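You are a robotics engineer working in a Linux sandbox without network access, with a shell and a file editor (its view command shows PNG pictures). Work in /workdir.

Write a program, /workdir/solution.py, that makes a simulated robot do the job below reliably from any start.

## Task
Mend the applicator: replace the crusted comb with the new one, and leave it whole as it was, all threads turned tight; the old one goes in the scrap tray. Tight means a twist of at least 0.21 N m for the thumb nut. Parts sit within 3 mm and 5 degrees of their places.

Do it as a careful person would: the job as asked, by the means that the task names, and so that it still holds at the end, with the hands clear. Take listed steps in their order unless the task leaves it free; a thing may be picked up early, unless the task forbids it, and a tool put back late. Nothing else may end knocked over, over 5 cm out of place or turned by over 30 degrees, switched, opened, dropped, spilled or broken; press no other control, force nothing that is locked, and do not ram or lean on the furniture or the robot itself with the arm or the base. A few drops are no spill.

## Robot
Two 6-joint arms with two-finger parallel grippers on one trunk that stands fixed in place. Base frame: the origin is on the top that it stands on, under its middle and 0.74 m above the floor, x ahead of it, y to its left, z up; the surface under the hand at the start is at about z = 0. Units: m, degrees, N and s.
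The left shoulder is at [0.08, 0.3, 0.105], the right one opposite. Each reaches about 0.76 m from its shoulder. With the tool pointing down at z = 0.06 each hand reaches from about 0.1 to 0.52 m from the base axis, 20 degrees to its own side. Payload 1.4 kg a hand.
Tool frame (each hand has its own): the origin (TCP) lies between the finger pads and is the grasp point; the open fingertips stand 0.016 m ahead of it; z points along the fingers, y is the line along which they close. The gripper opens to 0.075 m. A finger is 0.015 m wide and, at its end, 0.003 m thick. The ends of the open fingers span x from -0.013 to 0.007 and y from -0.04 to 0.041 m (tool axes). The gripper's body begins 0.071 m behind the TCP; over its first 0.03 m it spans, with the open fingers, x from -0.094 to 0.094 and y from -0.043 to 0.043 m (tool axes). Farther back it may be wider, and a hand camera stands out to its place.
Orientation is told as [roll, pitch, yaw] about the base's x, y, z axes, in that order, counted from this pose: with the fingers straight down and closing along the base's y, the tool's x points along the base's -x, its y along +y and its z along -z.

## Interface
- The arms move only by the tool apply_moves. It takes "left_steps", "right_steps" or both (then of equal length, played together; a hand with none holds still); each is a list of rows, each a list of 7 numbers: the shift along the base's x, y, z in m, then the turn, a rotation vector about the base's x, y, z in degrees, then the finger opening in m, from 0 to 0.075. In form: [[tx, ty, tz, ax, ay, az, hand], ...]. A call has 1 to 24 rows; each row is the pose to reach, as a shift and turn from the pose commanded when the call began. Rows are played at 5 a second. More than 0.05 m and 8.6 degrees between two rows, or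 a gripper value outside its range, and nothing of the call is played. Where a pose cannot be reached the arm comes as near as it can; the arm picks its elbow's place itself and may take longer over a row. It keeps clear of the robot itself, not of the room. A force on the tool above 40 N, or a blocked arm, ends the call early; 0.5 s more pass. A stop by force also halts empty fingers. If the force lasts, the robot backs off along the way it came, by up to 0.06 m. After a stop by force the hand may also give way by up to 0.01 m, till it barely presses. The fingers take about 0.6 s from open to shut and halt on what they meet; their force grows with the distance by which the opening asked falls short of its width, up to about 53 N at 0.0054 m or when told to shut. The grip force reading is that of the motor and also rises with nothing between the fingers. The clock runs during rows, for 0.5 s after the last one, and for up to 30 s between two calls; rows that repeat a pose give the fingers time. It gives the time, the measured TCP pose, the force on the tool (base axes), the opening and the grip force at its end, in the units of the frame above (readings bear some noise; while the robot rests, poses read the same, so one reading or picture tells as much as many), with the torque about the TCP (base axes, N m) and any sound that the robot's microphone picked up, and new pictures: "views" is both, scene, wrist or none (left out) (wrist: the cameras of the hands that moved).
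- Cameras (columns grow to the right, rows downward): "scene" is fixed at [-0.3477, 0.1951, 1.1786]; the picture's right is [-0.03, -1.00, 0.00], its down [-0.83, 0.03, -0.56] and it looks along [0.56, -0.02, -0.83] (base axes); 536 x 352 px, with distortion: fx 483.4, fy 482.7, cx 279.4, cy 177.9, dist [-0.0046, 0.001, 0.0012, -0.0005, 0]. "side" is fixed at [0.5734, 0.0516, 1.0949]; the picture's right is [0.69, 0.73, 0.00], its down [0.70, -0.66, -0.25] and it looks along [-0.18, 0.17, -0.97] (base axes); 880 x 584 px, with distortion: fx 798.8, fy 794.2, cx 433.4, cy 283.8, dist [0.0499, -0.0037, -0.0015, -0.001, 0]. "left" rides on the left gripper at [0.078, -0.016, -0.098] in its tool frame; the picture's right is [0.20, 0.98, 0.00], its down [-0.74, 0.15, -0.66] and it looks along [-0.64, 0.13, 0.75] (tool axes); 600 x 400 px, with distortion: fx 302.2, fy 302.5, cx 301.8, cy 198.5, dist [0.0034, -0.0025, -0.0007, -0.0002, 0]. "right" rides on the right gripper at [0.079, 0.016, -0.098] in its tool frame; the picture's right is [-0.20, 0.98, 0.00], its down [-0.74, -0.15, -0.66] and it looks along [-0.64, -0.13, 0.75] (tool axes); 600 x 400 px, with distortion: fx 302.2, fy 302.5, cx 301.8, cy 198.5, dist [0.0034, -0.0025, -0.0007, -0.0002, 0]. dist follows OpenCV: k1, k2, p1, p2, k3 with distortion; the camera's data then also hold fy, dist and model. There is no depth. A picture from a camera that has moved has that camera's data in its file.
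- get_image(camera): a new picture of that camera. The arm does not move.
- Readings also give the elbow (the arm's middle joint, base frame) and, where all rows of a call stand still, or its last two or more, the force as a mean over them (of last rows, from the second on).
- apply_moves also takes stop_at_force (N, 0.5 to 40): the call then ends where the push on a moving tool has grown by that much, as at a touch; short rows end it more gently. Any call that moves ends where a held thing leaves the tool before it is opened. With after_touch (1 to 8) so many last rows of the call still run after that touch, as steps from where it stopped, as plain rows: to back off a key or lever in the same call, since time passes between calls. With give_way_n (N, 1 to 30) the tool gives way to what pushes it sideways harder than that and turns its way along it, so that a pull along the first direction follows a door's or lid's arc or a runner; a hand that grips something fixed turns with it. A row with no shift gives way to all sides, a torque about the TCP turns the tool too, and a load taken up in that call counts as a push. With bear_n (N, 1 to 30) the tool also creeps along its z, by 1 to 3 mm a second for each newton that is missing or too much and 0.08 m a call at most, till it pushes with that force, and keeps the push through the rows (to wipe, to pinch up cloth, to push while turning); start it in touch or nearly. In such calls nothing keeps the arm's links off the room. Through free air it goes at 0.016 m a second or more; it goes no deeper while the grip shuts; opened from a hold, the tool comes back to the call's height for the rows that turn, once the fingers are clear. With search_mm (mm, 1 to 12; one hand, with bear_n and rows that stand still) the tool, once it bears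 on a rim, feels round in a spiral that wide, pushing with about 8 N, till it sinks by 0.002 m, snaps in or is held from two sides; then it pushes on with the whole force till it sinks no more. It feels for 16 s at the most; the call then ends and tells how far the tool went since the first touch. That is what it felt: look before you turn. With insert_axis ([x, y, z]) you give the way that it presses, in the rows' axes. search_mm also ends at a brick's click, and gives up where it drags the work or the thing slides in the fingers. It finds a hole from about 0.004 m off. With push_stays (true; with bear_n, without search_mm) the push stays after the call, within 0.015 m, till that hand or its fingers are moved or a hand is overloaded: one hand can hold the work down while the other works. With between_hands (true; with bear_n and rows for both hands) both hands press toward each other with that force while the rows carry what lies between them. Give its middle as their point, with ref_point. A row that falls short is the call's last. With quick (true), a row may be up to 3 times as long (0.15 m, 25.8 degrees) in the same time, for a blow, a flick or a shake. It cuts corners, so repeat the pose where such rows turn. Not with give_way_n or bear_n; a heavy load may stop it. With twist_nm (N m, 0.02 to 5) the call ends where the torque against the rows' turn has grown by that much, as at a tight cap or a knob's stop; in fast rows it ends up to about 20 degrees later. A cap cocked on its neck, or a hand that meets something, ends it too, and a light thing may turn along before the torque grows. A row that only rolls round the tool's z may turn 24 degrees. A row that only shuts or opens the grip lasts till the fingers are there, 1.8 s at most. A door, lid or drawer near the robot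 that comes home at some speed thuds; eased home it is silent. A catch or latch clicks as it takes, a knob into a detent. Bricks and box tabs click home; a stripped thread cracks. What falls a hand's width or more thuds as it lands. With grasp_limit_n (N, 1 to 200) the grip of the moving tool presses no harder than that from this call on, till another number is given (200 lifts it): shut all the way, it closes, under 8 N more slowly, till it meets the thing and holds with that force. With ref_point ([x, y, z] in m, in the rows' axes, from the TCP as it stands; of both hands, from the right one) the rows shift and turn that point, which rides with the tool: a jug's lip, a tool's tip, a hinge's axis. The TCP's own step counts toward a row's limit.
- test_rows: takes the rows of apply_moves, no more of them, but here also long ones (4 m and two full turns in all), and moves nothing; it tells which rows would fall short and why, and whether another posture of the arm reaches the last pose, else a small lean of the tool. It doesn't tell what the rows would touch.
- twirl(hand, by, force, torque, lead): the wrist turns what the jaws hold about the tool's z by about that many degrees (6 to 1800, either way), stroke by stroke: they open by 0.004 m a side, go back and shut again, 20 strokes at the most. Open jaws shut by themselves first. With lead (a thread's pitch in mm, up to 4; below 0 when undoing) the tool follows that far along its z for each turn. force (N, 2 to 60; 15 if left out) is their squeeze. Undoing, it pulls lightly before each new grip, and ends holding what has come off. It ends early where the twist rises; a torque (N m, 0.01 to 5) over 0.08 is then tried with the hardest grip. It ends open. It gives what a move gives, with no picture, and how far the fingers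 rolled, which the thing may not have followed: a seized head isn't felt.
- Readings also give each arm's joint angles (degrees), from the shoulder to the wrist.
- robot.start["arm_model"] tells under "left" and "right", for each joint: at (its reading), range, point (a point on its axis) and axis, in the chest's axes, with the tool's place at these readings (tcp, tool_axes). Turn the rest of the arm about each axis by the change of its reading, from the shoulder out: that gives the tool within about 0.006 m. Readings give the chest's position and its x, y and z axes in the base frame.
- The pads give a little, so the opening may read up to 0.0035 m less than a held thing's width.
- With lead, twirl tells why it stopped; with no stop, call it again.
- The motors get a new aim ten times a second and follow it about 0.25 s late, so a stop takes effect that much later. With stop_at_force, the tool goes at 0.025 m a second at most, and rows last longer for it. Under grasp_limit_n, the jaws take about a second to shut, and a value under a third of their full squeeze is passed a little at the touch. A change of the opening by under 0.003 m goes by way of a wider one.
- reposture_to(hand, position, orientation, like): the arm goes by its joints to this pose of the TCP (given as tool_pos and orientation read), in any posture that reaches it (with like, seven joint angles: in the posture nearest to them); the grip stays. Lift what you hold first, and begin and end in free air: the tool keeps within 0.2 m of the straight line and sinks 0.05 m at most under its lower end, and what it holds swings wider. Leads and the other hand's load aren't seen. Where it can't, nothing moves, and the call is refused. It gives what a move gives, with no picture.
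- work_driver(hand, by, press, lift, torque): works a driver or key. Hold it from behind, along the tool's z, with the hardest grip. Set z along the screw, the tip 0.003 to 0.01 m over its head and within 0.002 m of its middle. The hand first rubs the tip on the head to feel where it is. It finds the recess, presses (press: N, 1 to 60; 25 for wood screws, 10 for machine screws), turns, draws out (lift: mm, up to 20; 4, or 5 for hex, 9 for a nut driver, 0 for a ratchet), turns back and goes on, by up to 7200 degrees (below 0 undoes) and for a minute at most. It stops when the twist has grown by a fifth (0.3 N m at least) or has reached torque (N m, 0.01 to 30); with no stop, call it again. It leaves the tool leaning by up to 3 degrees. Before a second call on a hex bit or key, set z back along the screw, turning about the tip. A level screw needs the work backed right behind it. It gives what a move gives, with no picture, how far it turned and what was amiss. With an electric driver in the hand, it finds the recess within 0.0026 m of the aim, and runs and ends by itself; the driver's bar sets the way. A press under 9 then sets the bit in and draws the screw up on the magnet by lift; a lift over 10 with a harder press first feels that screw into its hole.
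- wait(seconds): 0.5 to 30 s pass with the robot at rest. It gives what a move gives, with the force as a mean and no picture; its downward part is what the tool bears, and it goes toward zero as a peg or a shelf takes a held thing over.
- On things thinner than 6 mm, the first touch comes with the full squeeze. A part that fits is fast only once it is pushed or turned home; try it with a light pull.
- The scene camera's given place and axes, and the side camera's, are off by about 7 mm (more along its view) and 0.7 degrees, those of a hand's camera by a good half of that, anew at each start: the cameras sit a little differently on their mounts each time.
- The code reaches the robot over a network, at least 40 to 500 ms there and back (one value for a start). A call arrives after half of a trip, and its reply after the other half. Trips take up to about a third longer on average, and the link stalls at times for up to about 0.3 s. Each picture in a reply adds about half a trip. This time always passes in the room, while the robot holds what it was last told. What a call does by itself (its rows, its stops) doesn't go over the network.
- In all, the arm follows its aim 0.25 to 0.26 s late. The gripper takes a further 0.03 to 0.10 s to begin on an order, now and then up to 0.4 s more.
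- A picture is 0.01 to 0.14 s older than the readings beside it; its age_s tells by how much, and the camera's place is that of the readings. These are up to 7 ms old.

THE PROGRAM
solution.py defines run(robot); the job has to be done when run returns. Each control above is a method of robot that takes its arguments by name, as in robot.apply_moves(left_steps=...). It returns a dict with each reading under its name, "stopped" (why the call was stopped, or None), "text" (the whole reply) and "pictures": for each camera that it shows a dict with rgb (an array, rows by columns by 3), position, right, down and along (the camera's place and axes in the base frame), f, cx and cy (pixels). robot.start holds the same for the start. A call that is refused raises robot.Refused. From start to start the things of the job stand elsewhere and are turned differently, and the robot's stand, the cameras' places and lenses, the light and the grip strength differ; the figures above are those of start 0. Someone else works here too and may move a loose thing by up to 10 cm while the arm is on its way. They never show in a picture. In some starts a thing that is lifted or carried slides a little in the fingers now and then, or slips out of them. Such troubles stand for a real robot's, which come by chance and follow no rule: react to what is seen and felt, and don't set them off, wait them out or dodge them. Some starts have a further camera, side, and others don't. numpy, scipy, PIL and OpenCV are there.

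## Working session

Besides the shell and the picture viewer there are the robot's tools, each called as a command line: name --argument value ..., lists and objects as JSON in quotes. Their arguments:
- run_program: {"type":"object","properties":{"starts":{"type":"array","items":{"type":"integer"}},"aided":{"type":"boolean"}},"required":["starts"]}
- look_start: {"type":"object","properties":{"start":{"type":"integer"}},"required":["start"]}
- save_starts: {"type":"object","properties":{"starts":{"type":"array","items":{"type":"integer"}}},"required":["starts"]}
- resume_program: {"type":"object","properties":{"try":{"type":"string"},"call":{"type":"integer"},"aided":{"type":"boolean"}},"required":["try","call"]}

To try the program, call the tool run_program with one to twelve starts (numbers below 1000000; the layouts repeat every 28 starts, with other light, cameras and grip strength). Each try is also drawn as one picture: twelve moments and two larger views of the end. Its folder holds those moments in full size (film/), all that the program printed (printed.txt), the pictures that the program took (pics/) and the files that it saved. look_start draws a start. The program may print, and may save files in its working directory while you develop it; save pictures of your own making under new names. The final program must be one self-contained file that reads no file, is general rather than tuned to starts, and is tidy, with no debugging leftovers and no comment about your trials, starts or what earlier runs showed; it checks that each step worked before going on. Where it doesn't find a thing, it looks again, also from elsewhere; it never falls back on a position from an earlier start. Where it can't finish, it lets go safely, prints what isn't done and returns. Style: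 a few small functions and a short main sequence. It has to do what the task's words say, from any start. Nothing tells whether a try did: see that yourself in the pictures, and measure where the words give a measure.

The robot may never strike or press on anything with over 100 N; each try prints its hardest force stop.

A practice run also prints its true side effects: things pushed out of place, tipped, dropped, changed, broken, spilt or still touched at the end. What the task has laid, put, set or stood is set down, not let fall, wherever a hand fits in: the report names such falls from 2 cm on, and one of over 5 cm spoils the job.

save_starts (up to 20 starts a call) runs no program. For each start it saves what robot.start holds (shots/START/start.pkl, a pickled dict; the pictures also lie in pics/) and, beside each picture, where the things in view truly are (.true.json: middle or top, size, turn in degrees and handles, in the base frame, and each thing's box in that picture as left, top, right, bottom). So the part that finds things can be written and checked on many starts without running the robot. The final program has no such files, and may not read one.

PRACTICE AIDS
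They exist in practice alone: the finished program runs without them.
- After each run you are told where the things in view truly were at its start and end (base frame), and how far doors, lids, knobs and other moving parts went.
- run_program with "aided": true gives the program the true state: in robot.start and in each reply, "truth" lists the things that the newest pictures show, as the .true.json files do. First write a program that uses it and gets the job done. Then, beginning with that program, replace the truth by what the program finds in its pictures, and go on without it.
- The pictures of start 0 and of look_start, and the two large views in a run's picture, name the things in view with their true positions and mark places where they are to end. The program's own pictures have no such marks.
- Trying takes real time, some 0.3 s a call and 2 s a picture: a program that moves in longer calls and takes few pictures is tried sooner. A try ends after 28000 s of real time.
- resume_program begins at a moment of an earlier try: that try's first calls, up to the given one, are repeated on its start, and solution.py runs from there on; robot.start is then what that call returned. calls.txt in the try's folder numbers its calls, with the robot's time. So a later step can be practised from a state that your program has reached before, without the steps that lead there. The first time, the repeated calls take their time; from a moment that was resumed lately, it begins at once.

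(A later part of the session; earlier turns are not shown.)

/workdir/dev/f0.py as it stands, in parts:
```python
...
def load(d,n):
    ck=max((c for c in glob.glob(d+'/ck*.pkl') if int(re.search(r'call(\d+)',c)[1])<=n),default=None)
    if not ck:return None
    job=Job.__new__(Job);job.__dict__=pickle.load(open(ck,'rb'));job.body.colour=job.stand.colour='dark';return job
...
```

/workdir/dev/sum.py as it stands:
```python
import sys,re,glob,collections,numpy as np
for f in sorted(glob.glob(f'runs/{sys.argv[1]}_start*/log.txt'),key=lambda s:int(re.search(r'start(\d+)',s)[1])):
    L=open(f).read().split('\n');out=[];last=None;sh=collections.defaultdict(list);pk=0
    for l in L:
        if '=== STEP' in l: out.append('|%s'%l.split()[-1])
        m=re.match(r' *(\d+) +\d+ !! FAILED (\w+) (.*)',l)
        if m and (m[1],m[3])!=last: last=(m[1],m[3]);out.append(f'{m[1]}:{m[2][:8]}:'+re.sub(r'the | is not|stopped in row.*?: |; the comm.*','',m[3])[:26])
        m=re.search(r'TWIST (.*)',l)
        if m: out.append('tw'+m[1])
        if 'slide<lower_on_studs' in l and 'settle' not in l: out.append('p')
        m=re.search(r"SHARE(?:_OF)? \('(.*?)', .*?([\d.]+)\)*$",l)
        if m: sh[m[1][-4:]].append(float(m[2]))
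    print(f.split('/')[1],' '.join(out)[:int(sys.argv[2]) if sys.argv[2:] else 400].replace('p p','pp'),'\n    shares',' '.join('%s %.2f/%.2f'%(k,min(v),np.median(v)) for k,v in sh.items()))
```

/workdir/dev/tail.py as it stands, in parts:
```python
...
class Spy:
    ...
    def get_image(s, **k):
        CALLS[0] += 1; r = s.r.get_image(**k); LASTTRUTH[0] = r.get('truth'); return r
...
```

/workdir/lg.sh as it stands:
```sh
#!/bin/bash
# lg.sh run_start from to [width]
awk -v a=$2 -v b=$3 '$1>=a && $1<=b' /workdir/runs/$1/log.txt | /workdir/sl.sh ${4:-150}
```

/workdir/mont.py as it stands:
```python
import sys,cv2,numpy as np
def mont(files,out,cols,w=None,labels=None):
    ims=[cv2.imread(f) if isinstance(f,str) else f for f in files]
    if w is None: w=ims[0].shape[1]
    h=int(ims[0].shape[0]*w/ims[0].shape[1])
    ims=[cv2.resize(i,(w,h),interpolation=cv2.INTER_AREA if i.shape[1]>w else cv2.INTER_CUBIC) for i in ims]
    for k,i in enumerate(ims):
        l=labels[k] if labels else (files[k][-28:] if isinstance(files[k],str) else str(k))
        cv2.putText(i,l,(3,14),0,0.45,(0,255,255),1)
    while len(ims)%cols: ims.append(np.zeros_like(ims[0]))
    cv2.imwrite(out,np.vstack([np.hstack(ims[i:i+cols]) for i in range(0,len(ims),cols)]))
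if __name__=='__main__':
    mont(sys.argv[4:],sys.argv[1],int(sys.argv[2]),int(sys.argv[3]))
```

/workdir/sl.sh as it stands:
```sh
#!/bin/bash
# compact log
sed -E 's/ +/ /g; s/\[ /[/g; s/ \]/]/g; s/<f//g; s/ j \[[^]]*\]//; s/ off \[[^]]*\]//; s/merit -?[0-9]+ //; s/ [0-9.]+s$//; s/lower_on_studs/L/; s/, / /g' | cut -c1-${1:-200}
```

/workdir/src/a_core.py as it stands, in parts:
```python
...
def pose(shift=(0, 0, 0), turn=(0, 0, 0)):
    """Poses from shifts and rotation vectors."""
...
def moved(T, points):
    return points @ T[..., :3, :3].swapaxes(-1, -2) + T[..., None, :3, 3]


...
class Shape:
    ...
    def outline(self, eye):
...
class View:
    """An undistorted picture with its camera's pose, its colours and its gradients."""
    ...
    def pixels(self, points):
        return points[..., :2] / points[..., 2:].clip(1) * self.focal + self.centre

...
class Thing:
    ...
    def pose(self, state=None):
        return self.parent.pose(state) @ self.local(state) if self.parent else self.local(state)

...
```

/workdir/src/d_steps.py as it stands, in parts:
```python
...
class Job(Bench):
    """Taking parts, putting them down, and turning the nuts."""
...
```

run_program --starts '[100,101,102,103,104,105,106,107,108,109,110,111]'

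```text
start 100: the program ran to its end; ended at 859 s after 487 calls; force stops 0; side effects: none; picture: runs/025_start100/film.png
truly, at the start (base frame, m): new comb middle [0.134, -0.115, 0.011], turned 93.0 degrees; clamp bar middle [0.32, 0.2, 0.066], turned -90.0 degrees; thumb nut middle [0.32, 0.27, 0.081], turned -90.0 degrees; thumb nut middle [0.32, 0.13, 0.081], turned -90.0 degrees; crusted comb middle [0.314, 0.2, 0.066], turned -90.0 degrees; comb scrap top [0.305, 0.52, 0.004], turned -90.0 degrees; applicator leaflet middle [0.603, 0.127, 0.133], turned -88.0 degrees; scrap tray middle [0.305, 0.52, 0.015], turned -90.0 degrees; duct tape middle [0.67, -0.3, 0.024], turned -90.0 degrees
truly, at the end (base frame, m): new comb middle [0.315, 0.201, 0.066], turned -90.0 degrees; clamp bar middle [0.319, 0.201, 0.066], turned -90.0 degrees; thumb nut middle [0.32, 0.27, 0.081], turned -94.0 degrees; thumb nut middle [0.32, 0.13, 0.081], turned -15.0 degrees; crusted comb middle [0.3, 0.522, 0.015], turned 90.0 degrees; comb scrap top [0.305, 0.52, 0.004], turned -90.0 degrees; scrap tray middle [0.305, 0.52, 0.015], turned -90.0 degrees; duct tape middle [0.67, -0.3, 0.024], turned -90.0 degrees

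start 101: the program ran to its end; ended at 836 s after 444 calls; force stops 0; side effects: none; picture: runs/025_start101/film.png
truly, at the start (base frame, m): new comb middle [0.131, -0.044, 0.011], turned -128.0 degrees; clamp bar middle [0.368, 0.127, 0.066], turned -135.0 degrees; thumb nut middle [0.417, 0.177, 0.081], turned -135.0 degrees; thumb nut middle [0.318, 0.078, 0.081], turned -135.0 degrees; crusted comb middle [0.363, 0.132, 0.066], turned -135.0 degrees; comb scrap top [0.583, 0.364, 0.004], turned -135.0 degrees; scrap tray middle [0.583, 0.364, 0.015], turned -135.0 degrees; duct tape middle [0.262, -0.474, 0.024], turned -135.0 degrees; applicator leaflet middle [0.56, -0.017, 0.133], turned -132.0 degrees
truly, at the end (base frame, m): new comb middle [0.364, 0.131, 0.066], turned -135.0 degrees; clamp bar middle [0.367, 0.126, 0.066], turned -134.0 degrees; thumb nut middle [0.417, 0.177, 0.081], turned -149.0 degrees; thumb nut middle [0.318, 0.078, 0.081], turned -160.0 degrees; crusted comb middle [0.582, 0.363, 0.015], turned 44.0 degrees; comb scrap top [0.583, 0.364, 0.004], turned -135.0 degrees; duct tape middle [0.262, -0.474, 0.024], turned -135.0 degrees; applicator leaflet middle [0.56, -0.017, 0.133], turned -132.0 degrees; scrap tray middle [0.583, 0.364, 0.015], turned -135.0 degrees

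start 102: the program ran to its end; ended at 859 s after 583 calls; force stops 0; side effects: none; picture: runs/025_start102/film.png
truly, at the start (base frame, m): new comb middle [0.211, 0.227, 0.011], turned 50.0 degrees; clamp bar middle [0.368, 0.127, 0.066], turned -135.0 degrees; thumb nut middle [0.417, 0.177, 0.081], turned -135.0 degrees; thumb nut middle [0.318, 0.078, 0.081], turned -135.0 degrees; crusted comb middle [0.363, 0.132, 0.066], turned -135.0 degrees; comb scrap top [0.583, 0.364, 0.004], turned -135.0 degrees; duct tape middle [0.262, -0.474, 0.024], turned -135.0 degrees; scrap tray middle [0.583, 0.364, 0.015], turned -135.0 degrees; applicator leaflet middle [0.493, -0.13, 0.133], turned -126.0 degrees
truly, at the end (base frame, m): new comb middle [0.363, 0.131, 0.066], turned -136.0 degrees; clamp bar middle [0.367, 0.127, 0.066], turned -135.0 degrees; thumb nut middle [0.417, 0.177, 0.081], turned 23.0 degrees; thumb nut middle [0.318, 0.078, 0.081], turned -66.0 degrees; crusted comb middle [0.578, 0.363, 0.015], turned 45.0 degrees; comb scrap top [0.583, 0.364, 0.004], turned -135.0 degrees; duct tape middle [0.262, -0.474, 0.024], turned -135.0 degrees; applicator leaflet middle [0.493, -0.13, 0.133], turned -126.0 degrees; scrap tray middle [0.583, 0.364, 0.015], turned -135.0 degrees

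start 103: the program ran to its end; ended at 838 s after 514 calls; force stops 0; side effects: none; picture: runs/025_start103/film.png
truly, at the start (base frame, m): new comb middle [0.215, -0.131, 0.011], turned -6.0 degrees; clamp bar middle [0.368, 0.127, 0.066], turned -135.0 degrees; thumb nut middle [0.417, 0.177, 0.081], turned -135.0 degrees; thumb nut middle [0.318, 0.078, 0.081], turned -135.0 degrees; crusted comb middle [0.363, 0.132, 0.066], turned -135.0 degrees; comb scrap top [0.583, 0.364, 0.004], turned -135.0 degrees; scrap tray middle [0.583, 0.364, 0.015], turned -135.0 degrees; applicator leaflet middle [0.618, -0.073, 0.133], turned -129.0 degrees; duct tape middle [0.262, -0.474, 0.024], turned -135.0 degrees
truly, at the end (base frame, m): new comb middle [0.364, 0.131, 0.066], turned -135.0 degrees; clamp bar middle [0.368, 0.127, 0.066], turned -135.0 degrees; thumb nut middle [0.417, 0.177, 0.081], turned -170.0 degrees; thumb nut middle [0.318, 0.078, 0.081], turned -151.0 degrees; crusted comb middle [0.581, 0.358, 0.015], turned 45.0 degrees; comb scrap top [0.583, 0.364, 0.004], turned -135.0 degrees; applicator leaflet middle [0.618, -0.073, 0.133], turned -129.0 degrees; duct tape middle [0.262, -0.474, 0.024], turned -135.0 degrees; scrap tray middle [0.583, 0.364, 0.015], turned -135.0 degrees

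start 104: the program ran to its end; ended at 1027 s after 326 calls; force stops 0; side effects: none; picture: runs/025_start104/film.png
truly, at the start (base frame, m): new comb middle [0.197, -0.042, 0.011], turned 59.0 degrees; clamp bar middle [0.27, 0.25, 0.066], turned -90.0 degrees; thumb nut middle [0.27, 0.32, 0.081], turned -90.0 degrees; thumb nut middle [0.27, 0.18, 0.081], turned -90.0 degrees; crusted comb middle [0.264, 0.25, 0.066], turned -90.0 degrees; comb scrap top [0.255, 0.57, 0.004], turned -90.0 degrees; applicator leaflet middle [0.484, 0.273, 0.133], turned -88.0 degrees; duct tape middle [0.62, -0.25, 0.024], turned -90.0 degrees; scrap tray middle [0.255, 0.57, 0.015], turned -90.0 degrees
truly, at the end (base frame, m): new comb middle [0.197, -0.042, 0.011], turned 59.0 degrees; clamp bar middle [0.27, 0.25, 0.066], turned -90.0 degrees; thumb nut middle [0.111, 0.584, 0.009], turned 79.0 degrees; thumb nut middle [0.279, 0.181, 0.085], turned 58.0 degrees; crusted comb middle [0.264, 0.25, 0.066], turned -90.0 degrees; comb scrap top [0.255, 0.57, 0.004], turned -90.0 degrees; applicator leaflet middle [0.484, 0.273, 0.133], turned -88.0 degrees; duct tape middle [0.62, -0.25, 0.024], turned -90.0 degrees; scrap tray middle [0.255, 0.57, 0.015], turned -90.0 degrees
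FAIL Failed('the second nut is not where it was')

start 105: the program ran to its end; ended at 712 s after 486 calls; force stops 0; side effects: none; picture: runs/025_start105/film.png
truly, at the start (base frame, m): new comb middle [0.363, -0.249, 0.011], turned 81.0 degrees; clamp bar middle [0.27, 0.15, 0.066], turned -90.0 degrees; thumb nut middle [0.27, 0.22, 0.081], turned -90.0 degrees; thumb nut middle [0.27, 0.08, 0.081], turned -90.0 degrees; crusted comb middle [0.264, 0.15, 0.066], turned -90.0 degrees; comb scrap top [0.255, 0.47, 0.004], turned -90.0 degrees; scrap tray middle [0.255, 0.47, 0.015], turned -90.0 degrees; duct tape middle [0.62, -0.35, 0.024], turned -90.0 degrees; applicator leaflet middle [0.556, 0.101, 0.133], turned -85.0 degrees; work gloves middle [0.609, 0.598, 0.013], turned -98.0 degrees
truly, at the end (base frame, m): new comb middle [0.265, 0.149, 0.066], turned -90.0 degrees; clamp bar middle [0.271, 0.15, 0.066], turned -90.0 degrees; thumb nut middle [0.27, 0.22, 0.081], turned 154.0 degrees; thumb nut middle [0.27, 0.08, 0.081], turned -106.0 degrees; crusted comb middle [0.266, 0.45, 0.015], turned 89.0 degrees; comb scrap top [0.255, 0.47, 0.004], turned -90.0 degrees; scrap tray middle [0.255, 0.47, 0.015], turned -90.0 degrees; duct tape middle [0.62, -0.35, 0.024], turned -90.0 degrees

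start 106: the program ran to its end; ended at 899 s after 485 calls; force stops 0; side effects: none; picture: runs/025_start106/film.png
truly, at the start (base frame, m): new comb middle [0.216, -0.035, 0.011], turned 18.0 degrees; clamp bar middle [0.32, 0.2, 0.066], turned -90.0 degrees; thumb nut middle [0.32, 0.27, 0.081], turned -90.0 degrees; thumb nut middle [0.32, 0.13, 0.081], turned -90.0 degrees; crusted comb middle [0.314, 0.2, 0.066], turned -90.0 degrees; comb scrap top [0.305, 0.52, 0.004], turned -90.0 degrees; applicator leaflet middle [0.604, 0.134, 0.133], turned -82.0 degrees; scrap tray middle [0.305, 0.52, 0.015], turned -90.0 degrees; duct tape middle [0.67, -0.3, 0.024], turned -90.0 degrees
truly, at the end (base frame, m): new comb middle [0.315, 0.201, 0.066], turned -90.0 degrees; clamp bar middle [0.321, 0.199, 0.066], turned -90.0 degrees; thumb nut middle [0.32, 0.27, 0.081], turned -18.0 degrees; thumb nut middle [0.32, 0.13, 0.081], turned 101.0 degrees; crusted comb middle [0.308, 0.525, 0.015], turned 90.0 degrees; comb scrap top [0.305, 0.52, 0.004], turned -90.0 degrees; scrap tray middle [0.305, 0.52, 0.015], turned -90.0 degrees; duct tape middle [0.67, -0.3, 0.024], turned -90.0 degrees

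start 107: the program ran to its end; ended at 713 s after 474 calls; force stops 0; side effects: none; picture: runs/025_start107/film.png
truly, at the start (base frame, m): new comb middle [0.161, -0.055, 0.011], turned 22.0 degrees; clamp bar middle [0.368, 0.127, 0.066], turned -135.0 degrees; thumb nut middle [0.417, 0.177, 0.081], turned -135.0 degrees; thumb nut middle [0.318, 0.078, 0.081], turned -135.0 degrees; crusted comb middle [0.363, 0.132, 0.066], turned -135.0 degrees; comb scrap top [0.583, 0.364, 0.004], turned -135.0 degrees; duct tape middle [0.262, -0.474, 0.024], turned -135.0 degrees; scrap tray middle [0.583, 0.364, 0.015], turned -135.0 degrees; applicator leaflet middle [0.508, -0.126, 0.133], turned -127.0 degrees
truly, at the end (base frame, m): new comb middle [0.363, 0.131, 0.066], turned -135.0 degrees; clamp bar middle [0.367, 0.127, 0.066], turned -135.0 degrees; thumb nut middle [0.417, 0.177, 0.081], turned -177.0 degrees; thumb nut middle [0.318, 0.078, 0.081], turned -170.0 degrees; crusted comb middle [0.581, 0.354, 0.015], turned 44.0 degrees; comb scrap top [0.583, 0.364, 0.004], turned -135.0 degrees; duct tape middle [0.262, -0.474, 0.024], turned -135.0 degrees; applicator leaflet middle [0.508, -0.126, 0.133], turned -127.0 degrees; scrap tray middle [0.583, 0.364, 0.015], turned -135.0 degrees

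start 108: the program ran to its end; ended at 848 s after 500 calls; force stops 0; side effects: none; picture: runs/025_start108/film.png
truly, at the start (base frame, m): new comb middle [0.079, 0.109, 0.011], turned 123.0 degrees; clamp bar middle [0.297, 0.127, 0.066], turned -135.0 degrees; thumb nut middle [0.346, 0.177, 0.081], turned -135.0 degrees; thumb nut middle [0.247, 0.078, 0.081], turned -135.0 degrees; crusted comb middle [0.293, 0.132, 0.066], turned -135.0 degrees; comb scrap top [0.513, 0.364, 0.004], turned -135.0 degrees; scrap tray middle [0.513, 0.364, 0.015], turned -135.0 degrees; duct tape middle [0.191, -0.474, 0.024], turned -135.0 degrees; applicator leaflet middle [0.448, -0.072, 0.133], turned -116.0 degrees
truly, at the end (base frame, m): new comb middle [0.294, 0.131, 0.066], turned -135.0 degrees; clamp bar middle [0.298, 0.127, 0.066], turned -135.0 degrees; thumb nut middle [0.346, 0.177, 0.081], turned -176.0 degrees; thumb nut middle [0.247, 0.078, 0.081], turned -146.0 degrees; crusted comb middle [0.513, 0.362, 0.015], turned -134.0 degrees; comb scrap top [0.513, 0.364, 0.004], turned -135.0 degrees; duct tape middle [0.191, -0.474, 0.024], turned -135.0 degrees; applicator leaflet middle [0.448, -0.072, 0.133], turned -116.0 degrees; scrap tray middle [0.513, 0.364, 0.015], turned -135.0 degrees

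start 109: the program ran to its end; ended at 895 s after 559 calls; force stops 0; side effects: none; picture: runs/025_start109/film.png
truly, at the start (base frame, m): new comb middle [0.325, -0.228, 0.011], turned -68.0 degrees; clamp bar middle [0.27, 0.15, 0.066], turned -90.0 degrees; thumb nut middle [0.27, 0.22, 0.081], turned -90.0 degrees; thumb nut middle [0.27, 0.08, 0.081], turned -90.0 degrees; crusted comb middle [0.264, 0.15, 0.066], turned -90.0 degrees; comb scrap top [0.255, 0.47, 0.004], turned -90.0 degrees; applicator leaflet middle [0.555, 0.119, 0.133], turned -102.0 degrees; duct tape middle [0.62, -0.35, 0.024], turned -90.0 degrees; scrap tray middle [0.255, 0.47, 0.015], turned -90.0 degrees; work gloves middle [0.609, 0.598, 0.013], turned -98.0 degrees
truly, at the end (base frame, m): new comb middle [0.264, 0.151, 0.066], turned -90.0 degrees; clamp bar middle [0.271, 0.15, 0.066], turned -90.0 degrees; thumb nut middle [0.27, 0.22, 0.081], turned -49.0 degrees; thumb nut middle [0.27, 0.08, 0.081], turned -30.0 degrees; crusted comb middle [0.248, 0.468, 0.015], turned 90.0 degrees; comb scrap top [0.255, 0.47, 0.004], turned -90.0 degrees; scrap tray middle [0.255, 0.47, 0.015], turned -90.0 degrees; duct tape middle [0.62, -0.35, 0.024], turned -90.0 degrees; applicator leaflet middle [0.555, 0.119, 0.133], turned -102.0 degrees

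start 110: the program ran to its end; ended at 741 s after 489 calls; force stops 0; side effects: none; picture: runs/025_start110/film.png
truly, at the start (base frame, m): new comb middle [0.338, -0.26, 0.011], turned 86.0 degrees; clamp bar middle [0.27, 0.15, 0.066], turned -90.0 degrees; thumb nut middle [0.27, 0.22, 0.081], turned -90.0 degrees; thumb nut middle [0.27, 0.08, 0.081], turned -90.0 degrees; crusted comb middle [0.264, 0.15, 0.066], turned -90.0 degrees; comb scrap top [0.255, 0.47, 0.004], turned -90.0 degrees; applicator leaflet middle [0.549, 0.167, 0.133], turned -85.0 degrees; duct tape middle [0.62, -0.35, 0.024], turned -90.0 degrees; scrap tray middle [0.255, 0.47, 0.015], turned -90.0 degrees; work gloves middle [0.609, 0.598, 0.013], turned -98.0 degrees
truly, at the end (base frame, m): new comb middle [0.265, 0.151, 0.066], turned -90.0 degrees; clamp bar middle [0.271, 0.15, 0.066], turned -90.0 degrees; thumb nut middle [0.27, 0.22, 0.081], turned -21.0 degrees; thumb nut middle [0.27, 0.08, 0.081], turned -81.0 degrees; crusted comb middle [0.258, 0.476, 0.015], turned 90.0 degrees; comb scrap top [0.255, 0.47, 0.004], turned -90.0 degrees; scrap tray middle [0.255, 0.47, 0.015], turned -90.0 degrees; applicator leaflet middle [0.549, 0.167, 0.133], turned -85.0 degrees; duct tape middle [0.62, -0.35, 0.024], turned -90.0 degrees

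start 111: the program ran to its end; ended at 772 s after 459 calls; force stops 0; side effects: none; picture: runs/025_start111/film.png
truly, at the start (base frame, m): new comb middle [0.189, -0.076, 0.011], turned 144.0 degrees; clamp bar middle [0.297, 0.127, 0.066], turned -135.0 degrees; thumb nut middle [0.346, 0.177, 0.081], turned -135.0 degrees; thumb nut middle [0.247, 0.078, 0.081], turned -135.0 degrees; crusted comb middle [0.293, 0.132, 0.066], turned -135.0 degrees; comb scrap top [0.513, 0.364, 0.004], turned -135.0 degrees; scrap tray middle [0.513, 0.364, 0.015], turned -135.0 degrees; duct tape middle [0.191, -0.474, 0.024], turned -135.0 degrees; applicator leaflet middle [0.515, -0.12, 0.133], turned -135.0 degrees
truly, at the end (base frame, m): new comb middle [0.294, 0.132, 0.066], turned -135.0 degrees; clamp bar middle [0.297, 0.127, 0.066], turned -135.0 degrees; thumb nut middle [0.346, 0.177, 0.081], turned -177.0 degrees; thumb nut middle [0.247, 0.078, 0.081], turned -153.0 degrees; crusted comb middle [0.517, 0.364, 0.015], turned -135.0 degrees; comb scrap top [0.513, 0.364, 0.004], turned -135.0 degrees; duct tape middle [0.191, -0.474, 0.024], turned -135.0 degrees; applicator leaflet middle [0.515, -0.12, 0.133], turned -135.0 degrees; scrap tray middle [0.513, 0.364, 0.015], turned -135.0 degrees
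```

```bash
cd /workdir; python dev/sum.py 025 600 | grep -v shares
```

```text
025_start100 |1 |2 |3 |4 |5 pp |6 210:lower_on:held thing left tool p |7 p tw0.44 |8 p tw0.48 
025_start101 |1 |2 |3 |4 |5 p |6 p |7 p tw0.48 |8 p tw0.57 
025_start102 |1 |2 |3 |4 |5 pp |6 279:lower_on:held thing left tool p |7 p tw0.54 |8 p tw0.45 
025_start103 |1 |2 |3 |4 |5 pp pp p |6 pp |7 p tw0.47 |8 p tw0.07 tw0.06 tw0.08 tw0.07 tw0.1 tw0.49 
025_start104 |1 |2 113:set_down:held thing left tool 137:take:fingers missed second nut 153:reach_fo:second nut where it was 170:reach_fo:second nut where it was 185:reach_fo:second nut where it was 201:reach_fo:second nut where it was 216:reach_fo:second nut where it was 233:reach_fo:second nut where it was 250:reach_fo:second nut where it was 264:reach_fo:second nut where it was 279:reach_fo:second nut where it was 294:reach_fo:second nut where it was 311:reach_fo:second nut where it was 326:reach_fo:second nut where it was |job.see_to(*step) 
025_start105 |1 |2 |3 |4 |5 pp |6 p |7 p tw0.47 |8 pp tw0.51 
025_start106 |1 |2 109:set_down:held thing left tool |3 |4 |5 p |6 p |7 p tw0.53 |8 p tw0.43 
025_start107 |1 |2 |3 |4 |5 p |6 p |7 p tw0.51 |8 p tw0.06 tw0.03 tw0.45 
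025_start108 28:set_down:place for new comb free 33:set_down:new comb did not come down |1 |2 |3 |4 |5 p |6 p |7 p tw0.55 |8 p tw0.49 
025_start109 20:reach_fo:new comb where it was 40:reach_fo:new comb where it was |1 |2 |3 |4 |5 235:lower_on:held thing left tool pp pp |6 p |7 p tw0.43 |8 pp p tw0.5 
025_start110 |1 |2 |3 |4 |5 p |6 p |7 p tw0.48 |8 p tw0.44 
025_start111 |1 |2 |3 |4 |5 p |6 pp p |7 p tw0.54 |8 pp tw0.52 
```

```bash
cd /workdir; ./lg.sh 025_start104 111 170 170 | grep -v "fingers 1\|^[0-9]* [0-9]* >\|settle\|FAILED take_off" | sed 's/np.float..//g; s/array//g' | cut -c1-150; python mont.py tmp/m.png 3 440 runs/025_start104/fit{121,124,131,135,147,153}.jpg 2>&1 | tail -1; ls runs/025_start104/fit1[1-5]*
```

```text
111 234 l slide<rise<take 2 at [273.3 177. 126.2] err [1.7 -1. -2. -0. -0.1 0.] F [-1.8 0.7 -1.3] Mz 0.03 w 30.2 0.1 
112 234 fit second nut 1 n 73 share 0.13 change [0. 0.2 -0.2 0.1 0.2 0.] local [-1. 1.4 22.5 -3.3 0.9 179.5]
112 234 fit second nut 1 n 85 share 0.24 change [0.4 -3.8 11.1 -1.9 -1.8 -0.1] local [-0.6 -2.6 33.8 -6.5 4.1 179.3]
113 236 l travel<set_down 12 at [273.5 176.9 126.5] err [126.8 75.7 58.8 0.1 0.5 62.5] F [-0.4 0.3 0.1] Mz -0.04 w 0.1 42.1 stopped in row 1 (left han
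113 236 !! FAILED set_down stopped in row 1 (left hand): the held thing left the tool; the commanded pose is now the measured one
114 237 l gripree_hand 1 at [273.5 177. 126.5] err [0. 0.1 0. 0. 0. 0.] F [-0.3 -0.1 -0.5] Mz -0.02 w 9.9 0.0 
115 238 l slide<riseree_hand 2 at [274.7 177. 134.4] err [1.2 0.1 -0.6 -0.1 -0.2 0.1] F [-0.7 -0.1 -0.4] Mz -0.01 w 9.9 0.1 
117 240 l travel<recognise 3 at [243.5 193.6 136.2] err [2.7 -1.7 1.2 -0.3 -0.4 -0.1] F [1.7 -0.6 0.5] Mz 0.06 w 75.0 0.1 
118 240 SPOT ('second nut' 1 (0.84) ([278.3 175.2 69.6 -0.1 0.6 17.8]))
120 242 l travel<recognise 2 at [247.4 193.6 135.9] err [1.8 -0.4 0.9 -0.1 -0.2 -0.4] F [-0.1 1.1 -0.9] Mz -0.07 w 75.0 0.1 
121 242 fit applicator 4 n 507 share 0.76 change [5.5 2.2 5. -0.2 1.8 0.1] local [271.1 247.7 -0. -0. -0.1 -89.9]
122 242 TEST row 9 10 (row 9: joint 4 6 at its end (1 is at the shoulder); short by 0.006 m and 140.0 degrees; another posture of the
124 252 l travel<recognise 31 at [214.4 212.3 134.1] err [1.6 -0.4 -0.9 -0.3 -0. 0.4] F [3.7 -0.6 3.0] Mz -0.03 w 75.0 0.0 
125 252 fit applicator 4 n 216 share 0.74 change [-1.8 -0. 0.2 -0.1 -0.4 -0.1] local [270.9 247.9 -0. -0.1 -0.1 -89.8]
125 252 SPOT ('second nut' 2 (0.86) ([282.8 177.5 72.8 8.6 1.5 -167.6]))
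125 252 FIND_AGAIN ('second nut' ([289.  181.  88.6]) 'tilt' (76.0) 2 [])
128 287 l travel<reach_for 19 at [293. 181.8 147.3] err [-1.7 0.8 0.4 0.3 -0.1 -0.3] F [-4.0 1.1 -3.0] Mz -0.06 w 38.2 0.2 
129 287 fit second nut 1 n 151 share 0.48 change [-13.3 -0.1 -6.5 0.7 -5.3 -1.1] local [287.2 181. 89.5 -55.5 53.9 -73.]
129 287 SHARE_OF ('brass' 19 (0.05))
129 287 SHARE ('second nut' (0.49))
132 290 fit second nut 1 n 138 share 0.54 change [-1.7 -0.4 -1.8 -0.8 -0.4 1.4] local [289. 180.9 90.5 -54.2 54.7 -74.2]
132 290 SHARE_OF ('brass' 19 (0.05))
132 290 SHARE ('second nut' (0.54))
135 293 fit second nut 1 n 132 share 0.58 change [1.5 -0.4 -1. -0.1 -1.7 0.1] local [288. 180.5 91.4 -52.8 53.6 -74.9]
135 293 SHARE_OF ('brass' 19 (0.05))
135 293 SHARE ('second nut' (0.59))
137 296 l grip<take 1 at [302. 180.6 103.3] err [1.1 -0. -0.5 0.3 0.6 -0.1] F [1.4 0.1 0.1] Mz -0.03 w 0.0 43.2 
137 296 !! FAILED take the fingers missed the second nut
138 297 l gripree_hand 1 at [301.9 180.8 103.1] err [1. 0.2 -0.7 0.3 0.6 -0.1] F [1.0 0.3 -0.1] Mz 0.0 w 10.2 0.0 
139 299 l slide<riseree_hand 4 at [303.8 180.3 132.] err [2. -0.4 -2.9 0.3 0.3 -0.] F [-0.4 0.1 -0.5] Mz 0.05 w 10.2 0.1 
141 301 l travel<recognise 8 at [220. 214.7 132.9] err [0.4 -1.7 -2.1 0.2 0.5 -0.4] F [2.5 0.1 1.4] Mz -0.06 w 74.8 0.1 
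142 301 SPOT ('second nut' 1 (0.87) ([280.  178.9 72.1 4.2 3.3 -104.9]))
143 301 TEST row 9 10 (row 9: joint 6 at its end (1 is at the shoulder); short by 0.007 m and 128.0 degrees; another posture of the ar
145 310 l travel<recognise 29 at [215.7 213.3 105.9] err [1.7 -1.9 1. -0.7 -0.4 -0.1] F [2.3 -1.4 2.4] Mz -0.02 w 74.8 0.1 
146 310 fit applicator 4 n 179 share 0.74 change [-2.9 -0.8 4.1 0.1 -0.2 0.1] local [270.7 247.7 -0. 0. -0.1 -89.9]
147 310 TEST row 9 10 (row 9: joint 4 6 at its end (1 is at the shoulder); short by 0.008 m and 152.0 degrees; another posture of the
149 320 l travel<recognise 34 at [215.8 213.2 135.4] err [1.8 -2. 0.4 0.3 -0.4 -0.4] F [2.4 0.4 1.5] Mz -0.05 w 74.8 0.1 
150 320 fit applicator 4 n 567 share 0.65 change [3.1 -0. 1.9 -0.3 1.6 -0.1] local [270.8 248. -0. -0. -0.1 -90.1]
150 320 SPOT ('second nut' 2 (0.87) ([279.6 178.8 77.  -2.4 2.6 82.9]))
150 320 FIND_AGAIN ('second nut' ([270.5 178.1 85.5]) 'tilt' (0.0) 2 [])
152 358 l travel<reach_for 28 at [270.1 179.8 145.7] err [-0.3 1.6 -1.4 -0. -0. 0.2] F [0.8 -0.7 1.9] Mz 0.06 w 38.6 0.0 
153 358 fit applicator 5 n 467 share 0.45 change [-3.5 -0.4 0.7 0.7 -1.2 0.4] local [270.7 248. -0. -0.1 -0.1 -90.2]
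153 358 SHARE_OF ('brass' 19 (0.48))
153 358 SHARE ('second nut' (0.06))
153 358 !! FAILED reach_for the second nut is not where it was
153 358 !! FAILED unscrew the second nut is not where it was
154 360 l gripree_hand 1 at [270.2 180.8 146.] err [-0.3 1.4 -1.6 -0. -0.2 0.2] F [2.5 -2.4 2.6] Mz 0.05 w 47.8 0.1 
155 361 l slide<riseree_hand 1 at [270.7 181.8 145.6] err [0.5 0.9 -1.4 0. 0.1 0.1] F [-1.5 0.0 -1.4] Mz 0.09 w 47.8 0.2 
156 361 TEST row 9 10 (row 9: joint 6 at its end (1 is at the shoulder); short by 0.006 m and 151.0 degrees; another posture of the ar
158 368 l travel<recognise 30 at [239.8 195.1 133.9] err [0.9 -1.4 -1.1 0.1 -0.3 -0.1] F [-2.0 1.4 -2.0] Mz -0.06 w 74.8 0.1 
159 368 SPOT ('second nut' 1 (0.84) ([280.8 177.7 63.1 -1.9 0.7 142.6]))
160 368 TEST row 9 10 (row 9: joint 4 6 at its end (1 is at the shoulder); short by 0.006 m and 129.0 degrees; another posture of the
162 378 l travel<recognise 30 at [214.5 216.2 135.6] err [-0.1 1.8 0.5 0.2 -0.1 0.2] F [-2.2 0.2 -1.3] Mz 0.07 w 74.8 0.0 
163 378 fit applicator 4 n 242 share 0.64 change [-2.5 -0.6 3.8 -0.1 -0.1 -0.1] local [270.7 247.7 -0. 0. -0.1 -89.8]
164 378 TEST row 8 9 10 (row 8: joint 4 6 at its end (1 is at the shoulder); short by 0.009 m and 160.0 degrees; another posture of 
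166 388 l travel<recognise 32 at [249.7 195.8 133.6] err [2. -0.2 -1.4 0.1 -0.2 -0.1] F [2.2 0.4 1.0] Mz -0.05 w 74.8 0.1 
167 388 fit applicator 4 n 548 share 0.74 change [4.9 -0.2 1.1 -0.2 1.8 0.2] local [271. 248. -0. -0. -0.1 -90.1]
167 388 SPOT ('second nut' 2 (0.86) ([281.3 177.4 73.6 0.  1.4 -13.8]))
167 388 FIND_AGAIN ('second nut' ([271.2 178.2 85.8]) 'tilt' (0.0) 2 [])
169 425 l travel<reach_for 31 at [272.1 178.8 146.6] err [0.9 0.6 -0.8 0.3 -0.2 0.3] F [-0.1 1.6 -0.4] Mz -0.01 w 38.5 0.0 
170 425 fit applicator 5 n 468 share 0.44 change [-1.7 0.3 0.3 0.1 -0.4 0.1] local [271.2 248.1 -0. -0.1 -0.1 -90.]
170 425 SHARE_OF ('brass' 19 (0.39))
170 425 SHARE ('second nut' (0.07))
170 425 !! FAILED reach_for the second nut is not where it was
170 425 !! FAILED unscrew the second nut is not where it was
AttributeError: 'NoneType' object has no attribute 'shape'
runs/025_start104/fit112.jpg
runs/025_start104/fit118.jpg
runs/025_start104/fit121.jpg
runs/025_start104/fit125.jpg
runs/025_start104/fit129.jpg
runs/025_start104/fit132.jpg
runs/025_start104/fit135.jpg
runs/025_start104/fit142.jpg
runs/025_start104/fit146.jpg
runs/025_start104/fit150.jpg
runs/025_start104/fit153.jpg
runs/025_start104/fit159.jpg
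```

```bash
cd /workdir; python mont.py tmp/m.png 3 440 runs/025_start104/fit{112,121,125,135,146,153}.jpg
```

```text
(no output)
```

View /workdir/tmp/m.png

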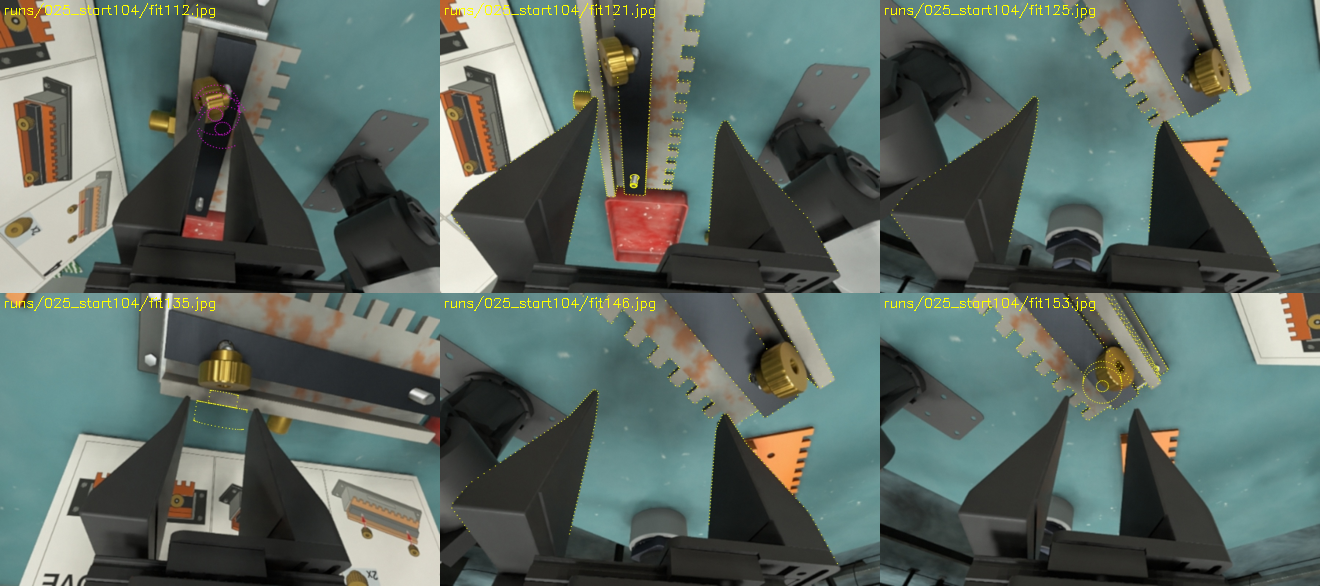

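```bash
cd /workdir; cat > l2.sh <<'E'
#!/bin/bash
/workdir/lg.sh $1 $2 $3 400 | grep -v "fingers 1\|^[0-9]* [0-9]* >\|settle\|FAILED take_off\|FAILED put_on\|FAILED scrap\| TEST \|SHARE ('" | sed 's/np.float..//g; s/array//g' | cut -d' ' -f1,3- | cut -c1-${4:-140}
E
chmod +x l2.sh; ./l2.sh 025_start108 24 38; ./l2.sh 025_start109 19 20;  ./l2.sh 025_start109 33 40 | grep -v travel; python mont.py tmp/m.png 3 440 runs/025_start108/fit0{28,32,35}.jpg runs/025_start109/fit0{20,40}.jpg
```

```text
 41 l slide<rise<take 6 at [28.7 104.6 55.3] err [1.5 3.4 -14.7 0.8 -0. 0.1] F [3.1 -1.3 -13.8] Mz -0.31 w 9.7 60.0 
 41 fit new comb 1 n 128 share 0.81 change [0.3 1.4 0.5 0.4 1. 0.8] local [11.5 -28.3 32.8 0.4 -23. 0.5]
 41 > set_down
 52 l travel<set_down 41 at [262.5 343.4 93.] err [24.9 -8.2 23.2 -2.8 -8.6 1.2] F [4.9 1.9 16.8] Mz -0.08 w 9.0 59.8 
 52 fit new comb 1 n 127 share 0.06 change [-0.5 0.1 -0.1 0. 0.2 -0.1] local [11. -28.2 32.7 0.3 -22.8 0.4]
 52 fit new comb 1 n 135 share 0.13 change [-0.4 -3.9 -8.1 -0.8 -1.4 2.1] local [11.1 -32.2 24.7 -0. -24.4 2.8]
 52 SHARE_OF ('table' 11 (0.5))
 52 !! FAILED set_down the place for the new comb is not free
 52 > free_hand
 56 l slide<riseree_hand 9 at [262.7 346.2 129.] err [0.3 2.9 -6. 0.8 0.4 -0.2] F [-0.3 -1.4 -2.7] Mz -0.03 w 9.0 59.6 
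 56 fit new comb 1 n 127 share 0.11 change [1.1 -0.3 -0.7 -0. -0.4 0.2] local [12.6 -28.6 32.1 0.4 -23.5 0.7]
 56 fit new comb 1 n 129 share 0.12 change [2. -0.4 -1.7 -0.2 0.7 -0.] local [13.5 -28.7 31.2 0.2 -22.4 0.5]
 56 > set_down
 60 l travel<set_down 7 at [298.8 433.9 94.2] err [0. -15.4 23.2 -2.5 -1.7 1.] F [-7.0 -8.6 10.1] Mz 0.08 w 8.9 59.7 
 60 fit new comb 1 n 126 share 0.04 change [-0.5 0.1 -0.5 0.1 0.1 0.] local [11. -28.2 32.4 0.4 -22.9 0.5]
 60 fit new comb 1 n 122 share 0.05 change [0.5 -0.3 -2. 0.4 0.4 0.] local [12. -28.6 30.8 0.8 -22.7 0.5]
 60 SHARE_OF ('table' 0 (1.0))
 63 l slide<set_down 7 at [289.4 413.9 80.2] err [-10. -35.9 56.4 -8.6 0.5 2.1] F [-3.3 -7.3 21.6] Mz -0.07 w 9.1 59.7 
 63 !! FAILED set_down the new comb did not come down
 63 !! FAILED free_hand the new comb did not come down
 63 > free_hand
 67 l slide<riseree_hand 15 at [290. 417.5 124.] err [0.7 3.8 -5.7 0.8 0.5 -0.2] F [-0.7 0.5 -2.3] Mz -0.03 w 8.9 60.4 
 67 fit new comb 1 n 126 share 0.11 change [-1.9 0.4 -2.3 0.4 -0.1 0.3] local [9.6 -27.9 30.6 0.8 -23.1 0.7]
 67 fit new comb 1 n 184 share 0.34 change [-6.6 -7. -3.6 -8.1 -19.8 3.3] local [4.9 -35.3 29.3 -7.1 -42.7 5.5]
 67 > set_down
 71 l travel<set_down 8 at [320.6 536.9 75.1] err [2. -0.6 4.5 1.1 -0.9 -0.5] F [-4.2 -7.3 0.4] Mz -0.02 w 8.9 60.1 
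 71 fit new comb 1 n 126 share 0.08 change [0.1 0.2 -0.2 0.1 0. 0.1] local [11.6 -28.1 32.7 0.4 -23. 0.6]
 71 fit new comb 1 n 169 share 0.56 change [12.4 -1.9 -3.2 -0.8 37.5 -1.2] local [23.9 -30.2 29.6 -0.5 14.5 -0.6]
 71 SHARE_OF ('table' 9 (1.0))
 74 l slide<set_down 5 at [316.1 533.9 34.] err [0.3 3. 2.6 0.1 -0.3 -0.2] F [4.2 3.0 1.9] Mz 0.04 w 8.9 60.2 
 34 fit new comb 1 n 261 share 0.71 change [-0.4 -2.7 -0.9 0.3 0.2 0.5] local [335. -224.1 0. -0. 0.3 -66.5]
 34 SHARE_OF ('orange' 36 (0.58))
 34 !! FAILED reach_for the new comb is not where it was
 34 > free_hand
 48 > reach_for new comb
 61 fit new comb 1 n 247 share 0.67 change [3.8 -0.9 2.6 -0.4 1.1 -1.1] local [337.8 -219.5 -0. 0. 0.1 -67.3]
 61 SHARE_OF ('orange' 36 (0.63))
 63 fit new comb 1 n 275 share 0.69 change [0.1 -1.2 0.8 0.3 -0.1 -0.1] local [336.9 -220.1 -0.1 -0.1 0.1 -67.3]
 63 SHARE_OF ('orange' 36 (0.65))
 66 fit new comb 1 n 300 share 0.62 change [-0.7 -0.3 0.4 0.1 -0.1 -0.] local [336.9 -220.9 -0.1 -0.2 0.1 -67.3]
 66 SHARE_OF ('orange' 36 (0.57))
 66 !! FAILED reach_for the new comb is not where it was
 66 > free_hand
```

View /workdir/tmp/m.png

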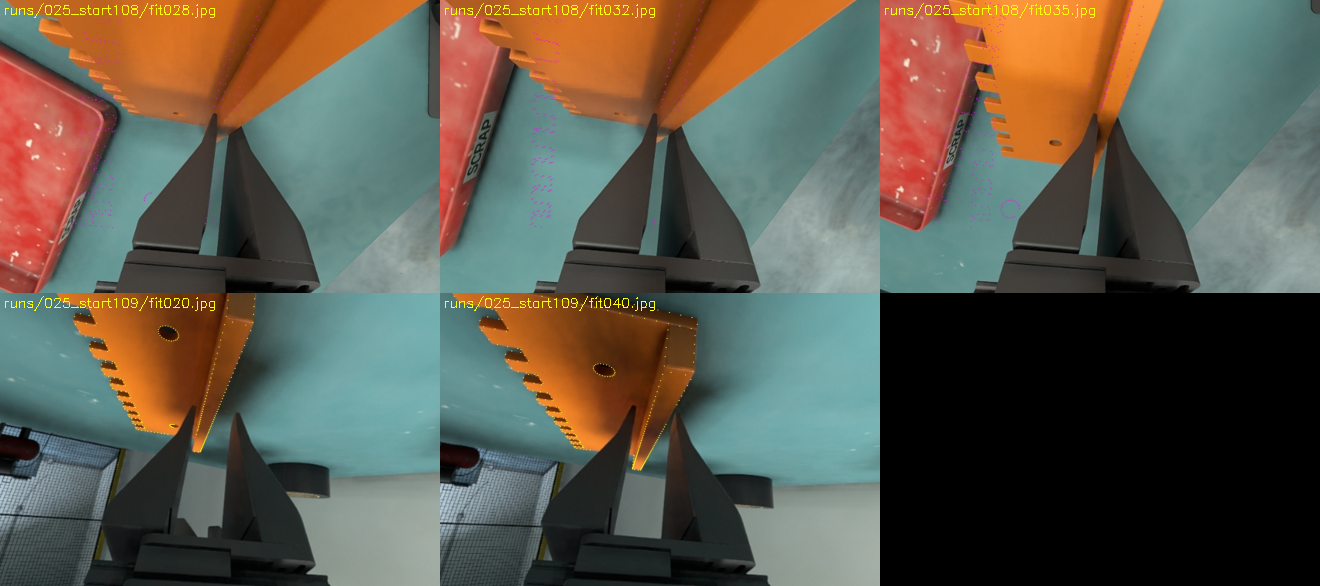

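```bash
cd /workdir; ./lg.sh 025_start108 15 26 150 | grep " l "; ls runs/025_start108/film | head -3;  python mont.py tmp/m.png 3 440 runs/025_start108/fit0{1[0-9],2[0-6]}.jpg 2>/dev/null || python mont.py tmp/m.png 3 440 $(ls runs/025_start108/fit0{1[0-9],2[0-6]}.jpg 2>/dev/null) runs/025_start108/pics/000_side.png
```

```text
 16 31 l travel<reach_for 12 at [29.3 99.1 73.8] err [0.6 0.3 0.4 0.2 -0.2 0.1] F [0.6 -1.7 1.6] Mz 0.01 w 24.1 0.0 
 18 33 l slide<settle<reach_for 2 at [27. 100. 46.4] err [-0.4 0.3 1.1 0.4 0.1 -0.3] F [-0.8 -0.8 3.1] Mz 0.03 w 24.1 0.0 
 20 36 l slide<settle<reach_for 2 at [27.4 100.9 24.2] err [-0.5 0.3 0.9 0.3 -0. -0.1] F [-0.5 -0.3 2.5] Mz 0.02 w 24.1 0.2 
 22 38 l slide<settle<reach_for 1 at [27.1 101.2 24.5] err [-0.8 -0.1 1.2 0.3 0. -0.1] F [0.4 -0.8 0.2] Mz 0.02 w 24.1 0.1 
 23 39 l grip<take 1 at [27.1 101.1 24.8] err [-0.8 -0.2 1.5 0.1 -0.2 -0.1] F [0.5 -0.6 1.8] Mz -0.03 w 9.7 59.6 
 24 41 l slide<rise<take 6 at [28.7 104.6 55.3] err [1.5 3.4 -14.7 0.8 -0. 0.1] F [3.1 -1.3 -13.8] Mz -0.31 w 9.7 60.0 
00_0s.png
01_39s.png
02_71s.png
```

View /workdir/tmp/m.png

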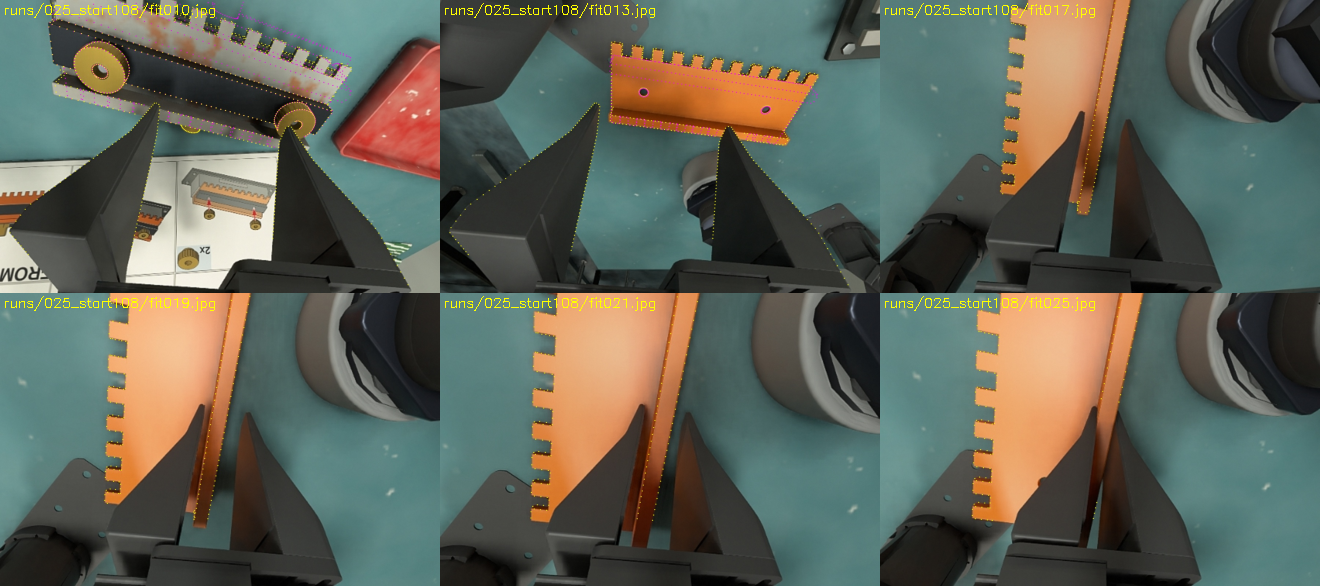

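```bash
cd /workdir; python - <<'E'
import cv2,numpy as np
a=cv2.imread('runs/025_start108/film/01_39s.png');print(a.shape)
E
cat > tmp/p.py <<'E'
import sys;sys.argv=sys.argv[:1];exec(open('/workdir/dev/f0.py').read())
ims=[cv2.resize(cv2.imread('/workdir/runs/025_start108/film/01_39s.png'),(440,290))]
for s,c in((24,'side'),(8,'side'),(0,'scene'),(8,'scene'),(12,'scene')):
    start=pickle.load(open(f'/workdir/shots/{s}/start.pkl','rb'));job=Job(types.SimpleNamespace(start=start));v=View(start['pictures'][c]);im=start['pictures'][c]['rgb'][...,::-1].copy()
    for u in v.pixels(moved(inv(v.pose),job.stand.shape.outline(v.pose[:3,3])[::3,:3])):cv2.circle(im,tuple(u.astype(int).tolist()),1,(0,255,255),-1)
    ims.append(cv2.resize(im,(440,290),interpolation=cv2.INTER_AREA));print(s,start['pictures']['scene']['position'],start['pictures']['side']['position'])
cv2.imwrite('/workdir/tmp/m.png',np.vstack([np.hstack(ims[:3]),np.hstack(ims[3:])]))
E
python tmp/p.py
```

```text
(400, 640, 3)
24 [-0.6 -0.4  0.9] [-0.2  0.2  1.4]
8 [-0.3 -0.3  0.8] [ 0.5 -0.2  1.4]
0 [-0.3  0.2  1.2] [0.6 0.1 1.1]
8 [-0.3 -0.3  0.8] [ 0.5 -0.2  1.4]
12 [-0.2 -0.5  0.7] [-0.1 -0.   1.1]
```

View /workdir/tmp/m.png

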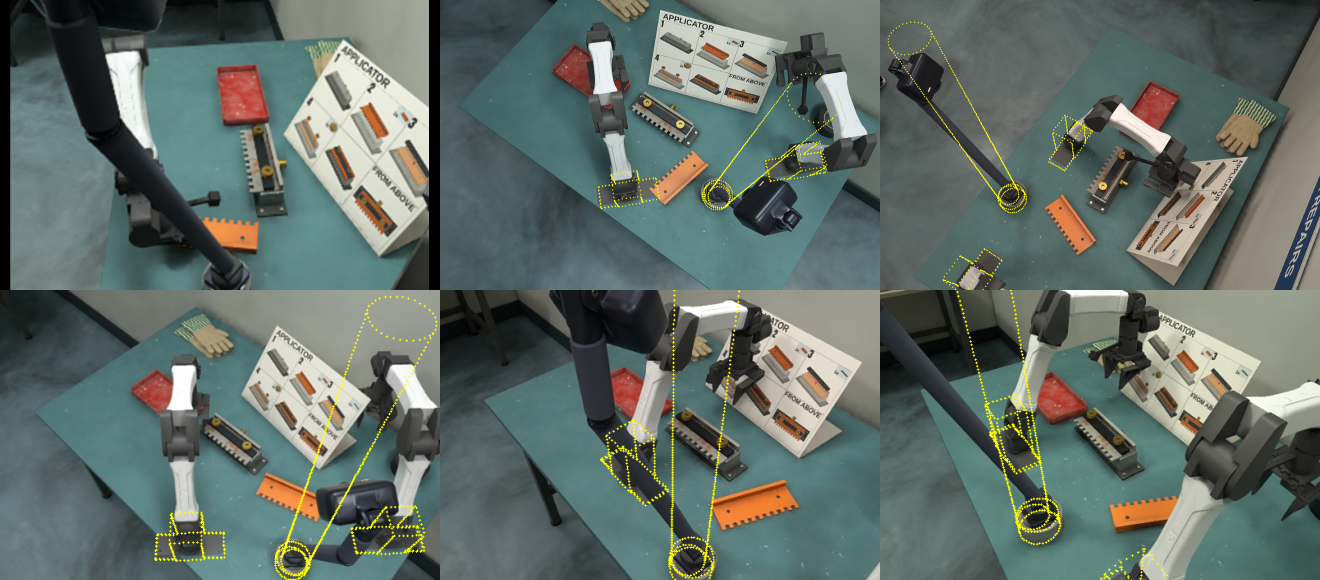

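```bash
cd /workdir; sed -n 24,29p runs/025_start108/calls.txt; cat > solution.py <<'E'
def run(robot):
    for c in ('scene','side','left'): robot.get_image(camera=c)
    print({k:v for k,v in robot.start.items() if k.startswith('left')})
E
```

```text
24 40.9 s apply_moves
25 41.1 s get_image
26 47.2 s apply_moves
27 52.0 s apply_moves
28 52.2 s get_image
29 55.9 s apply_moves
```

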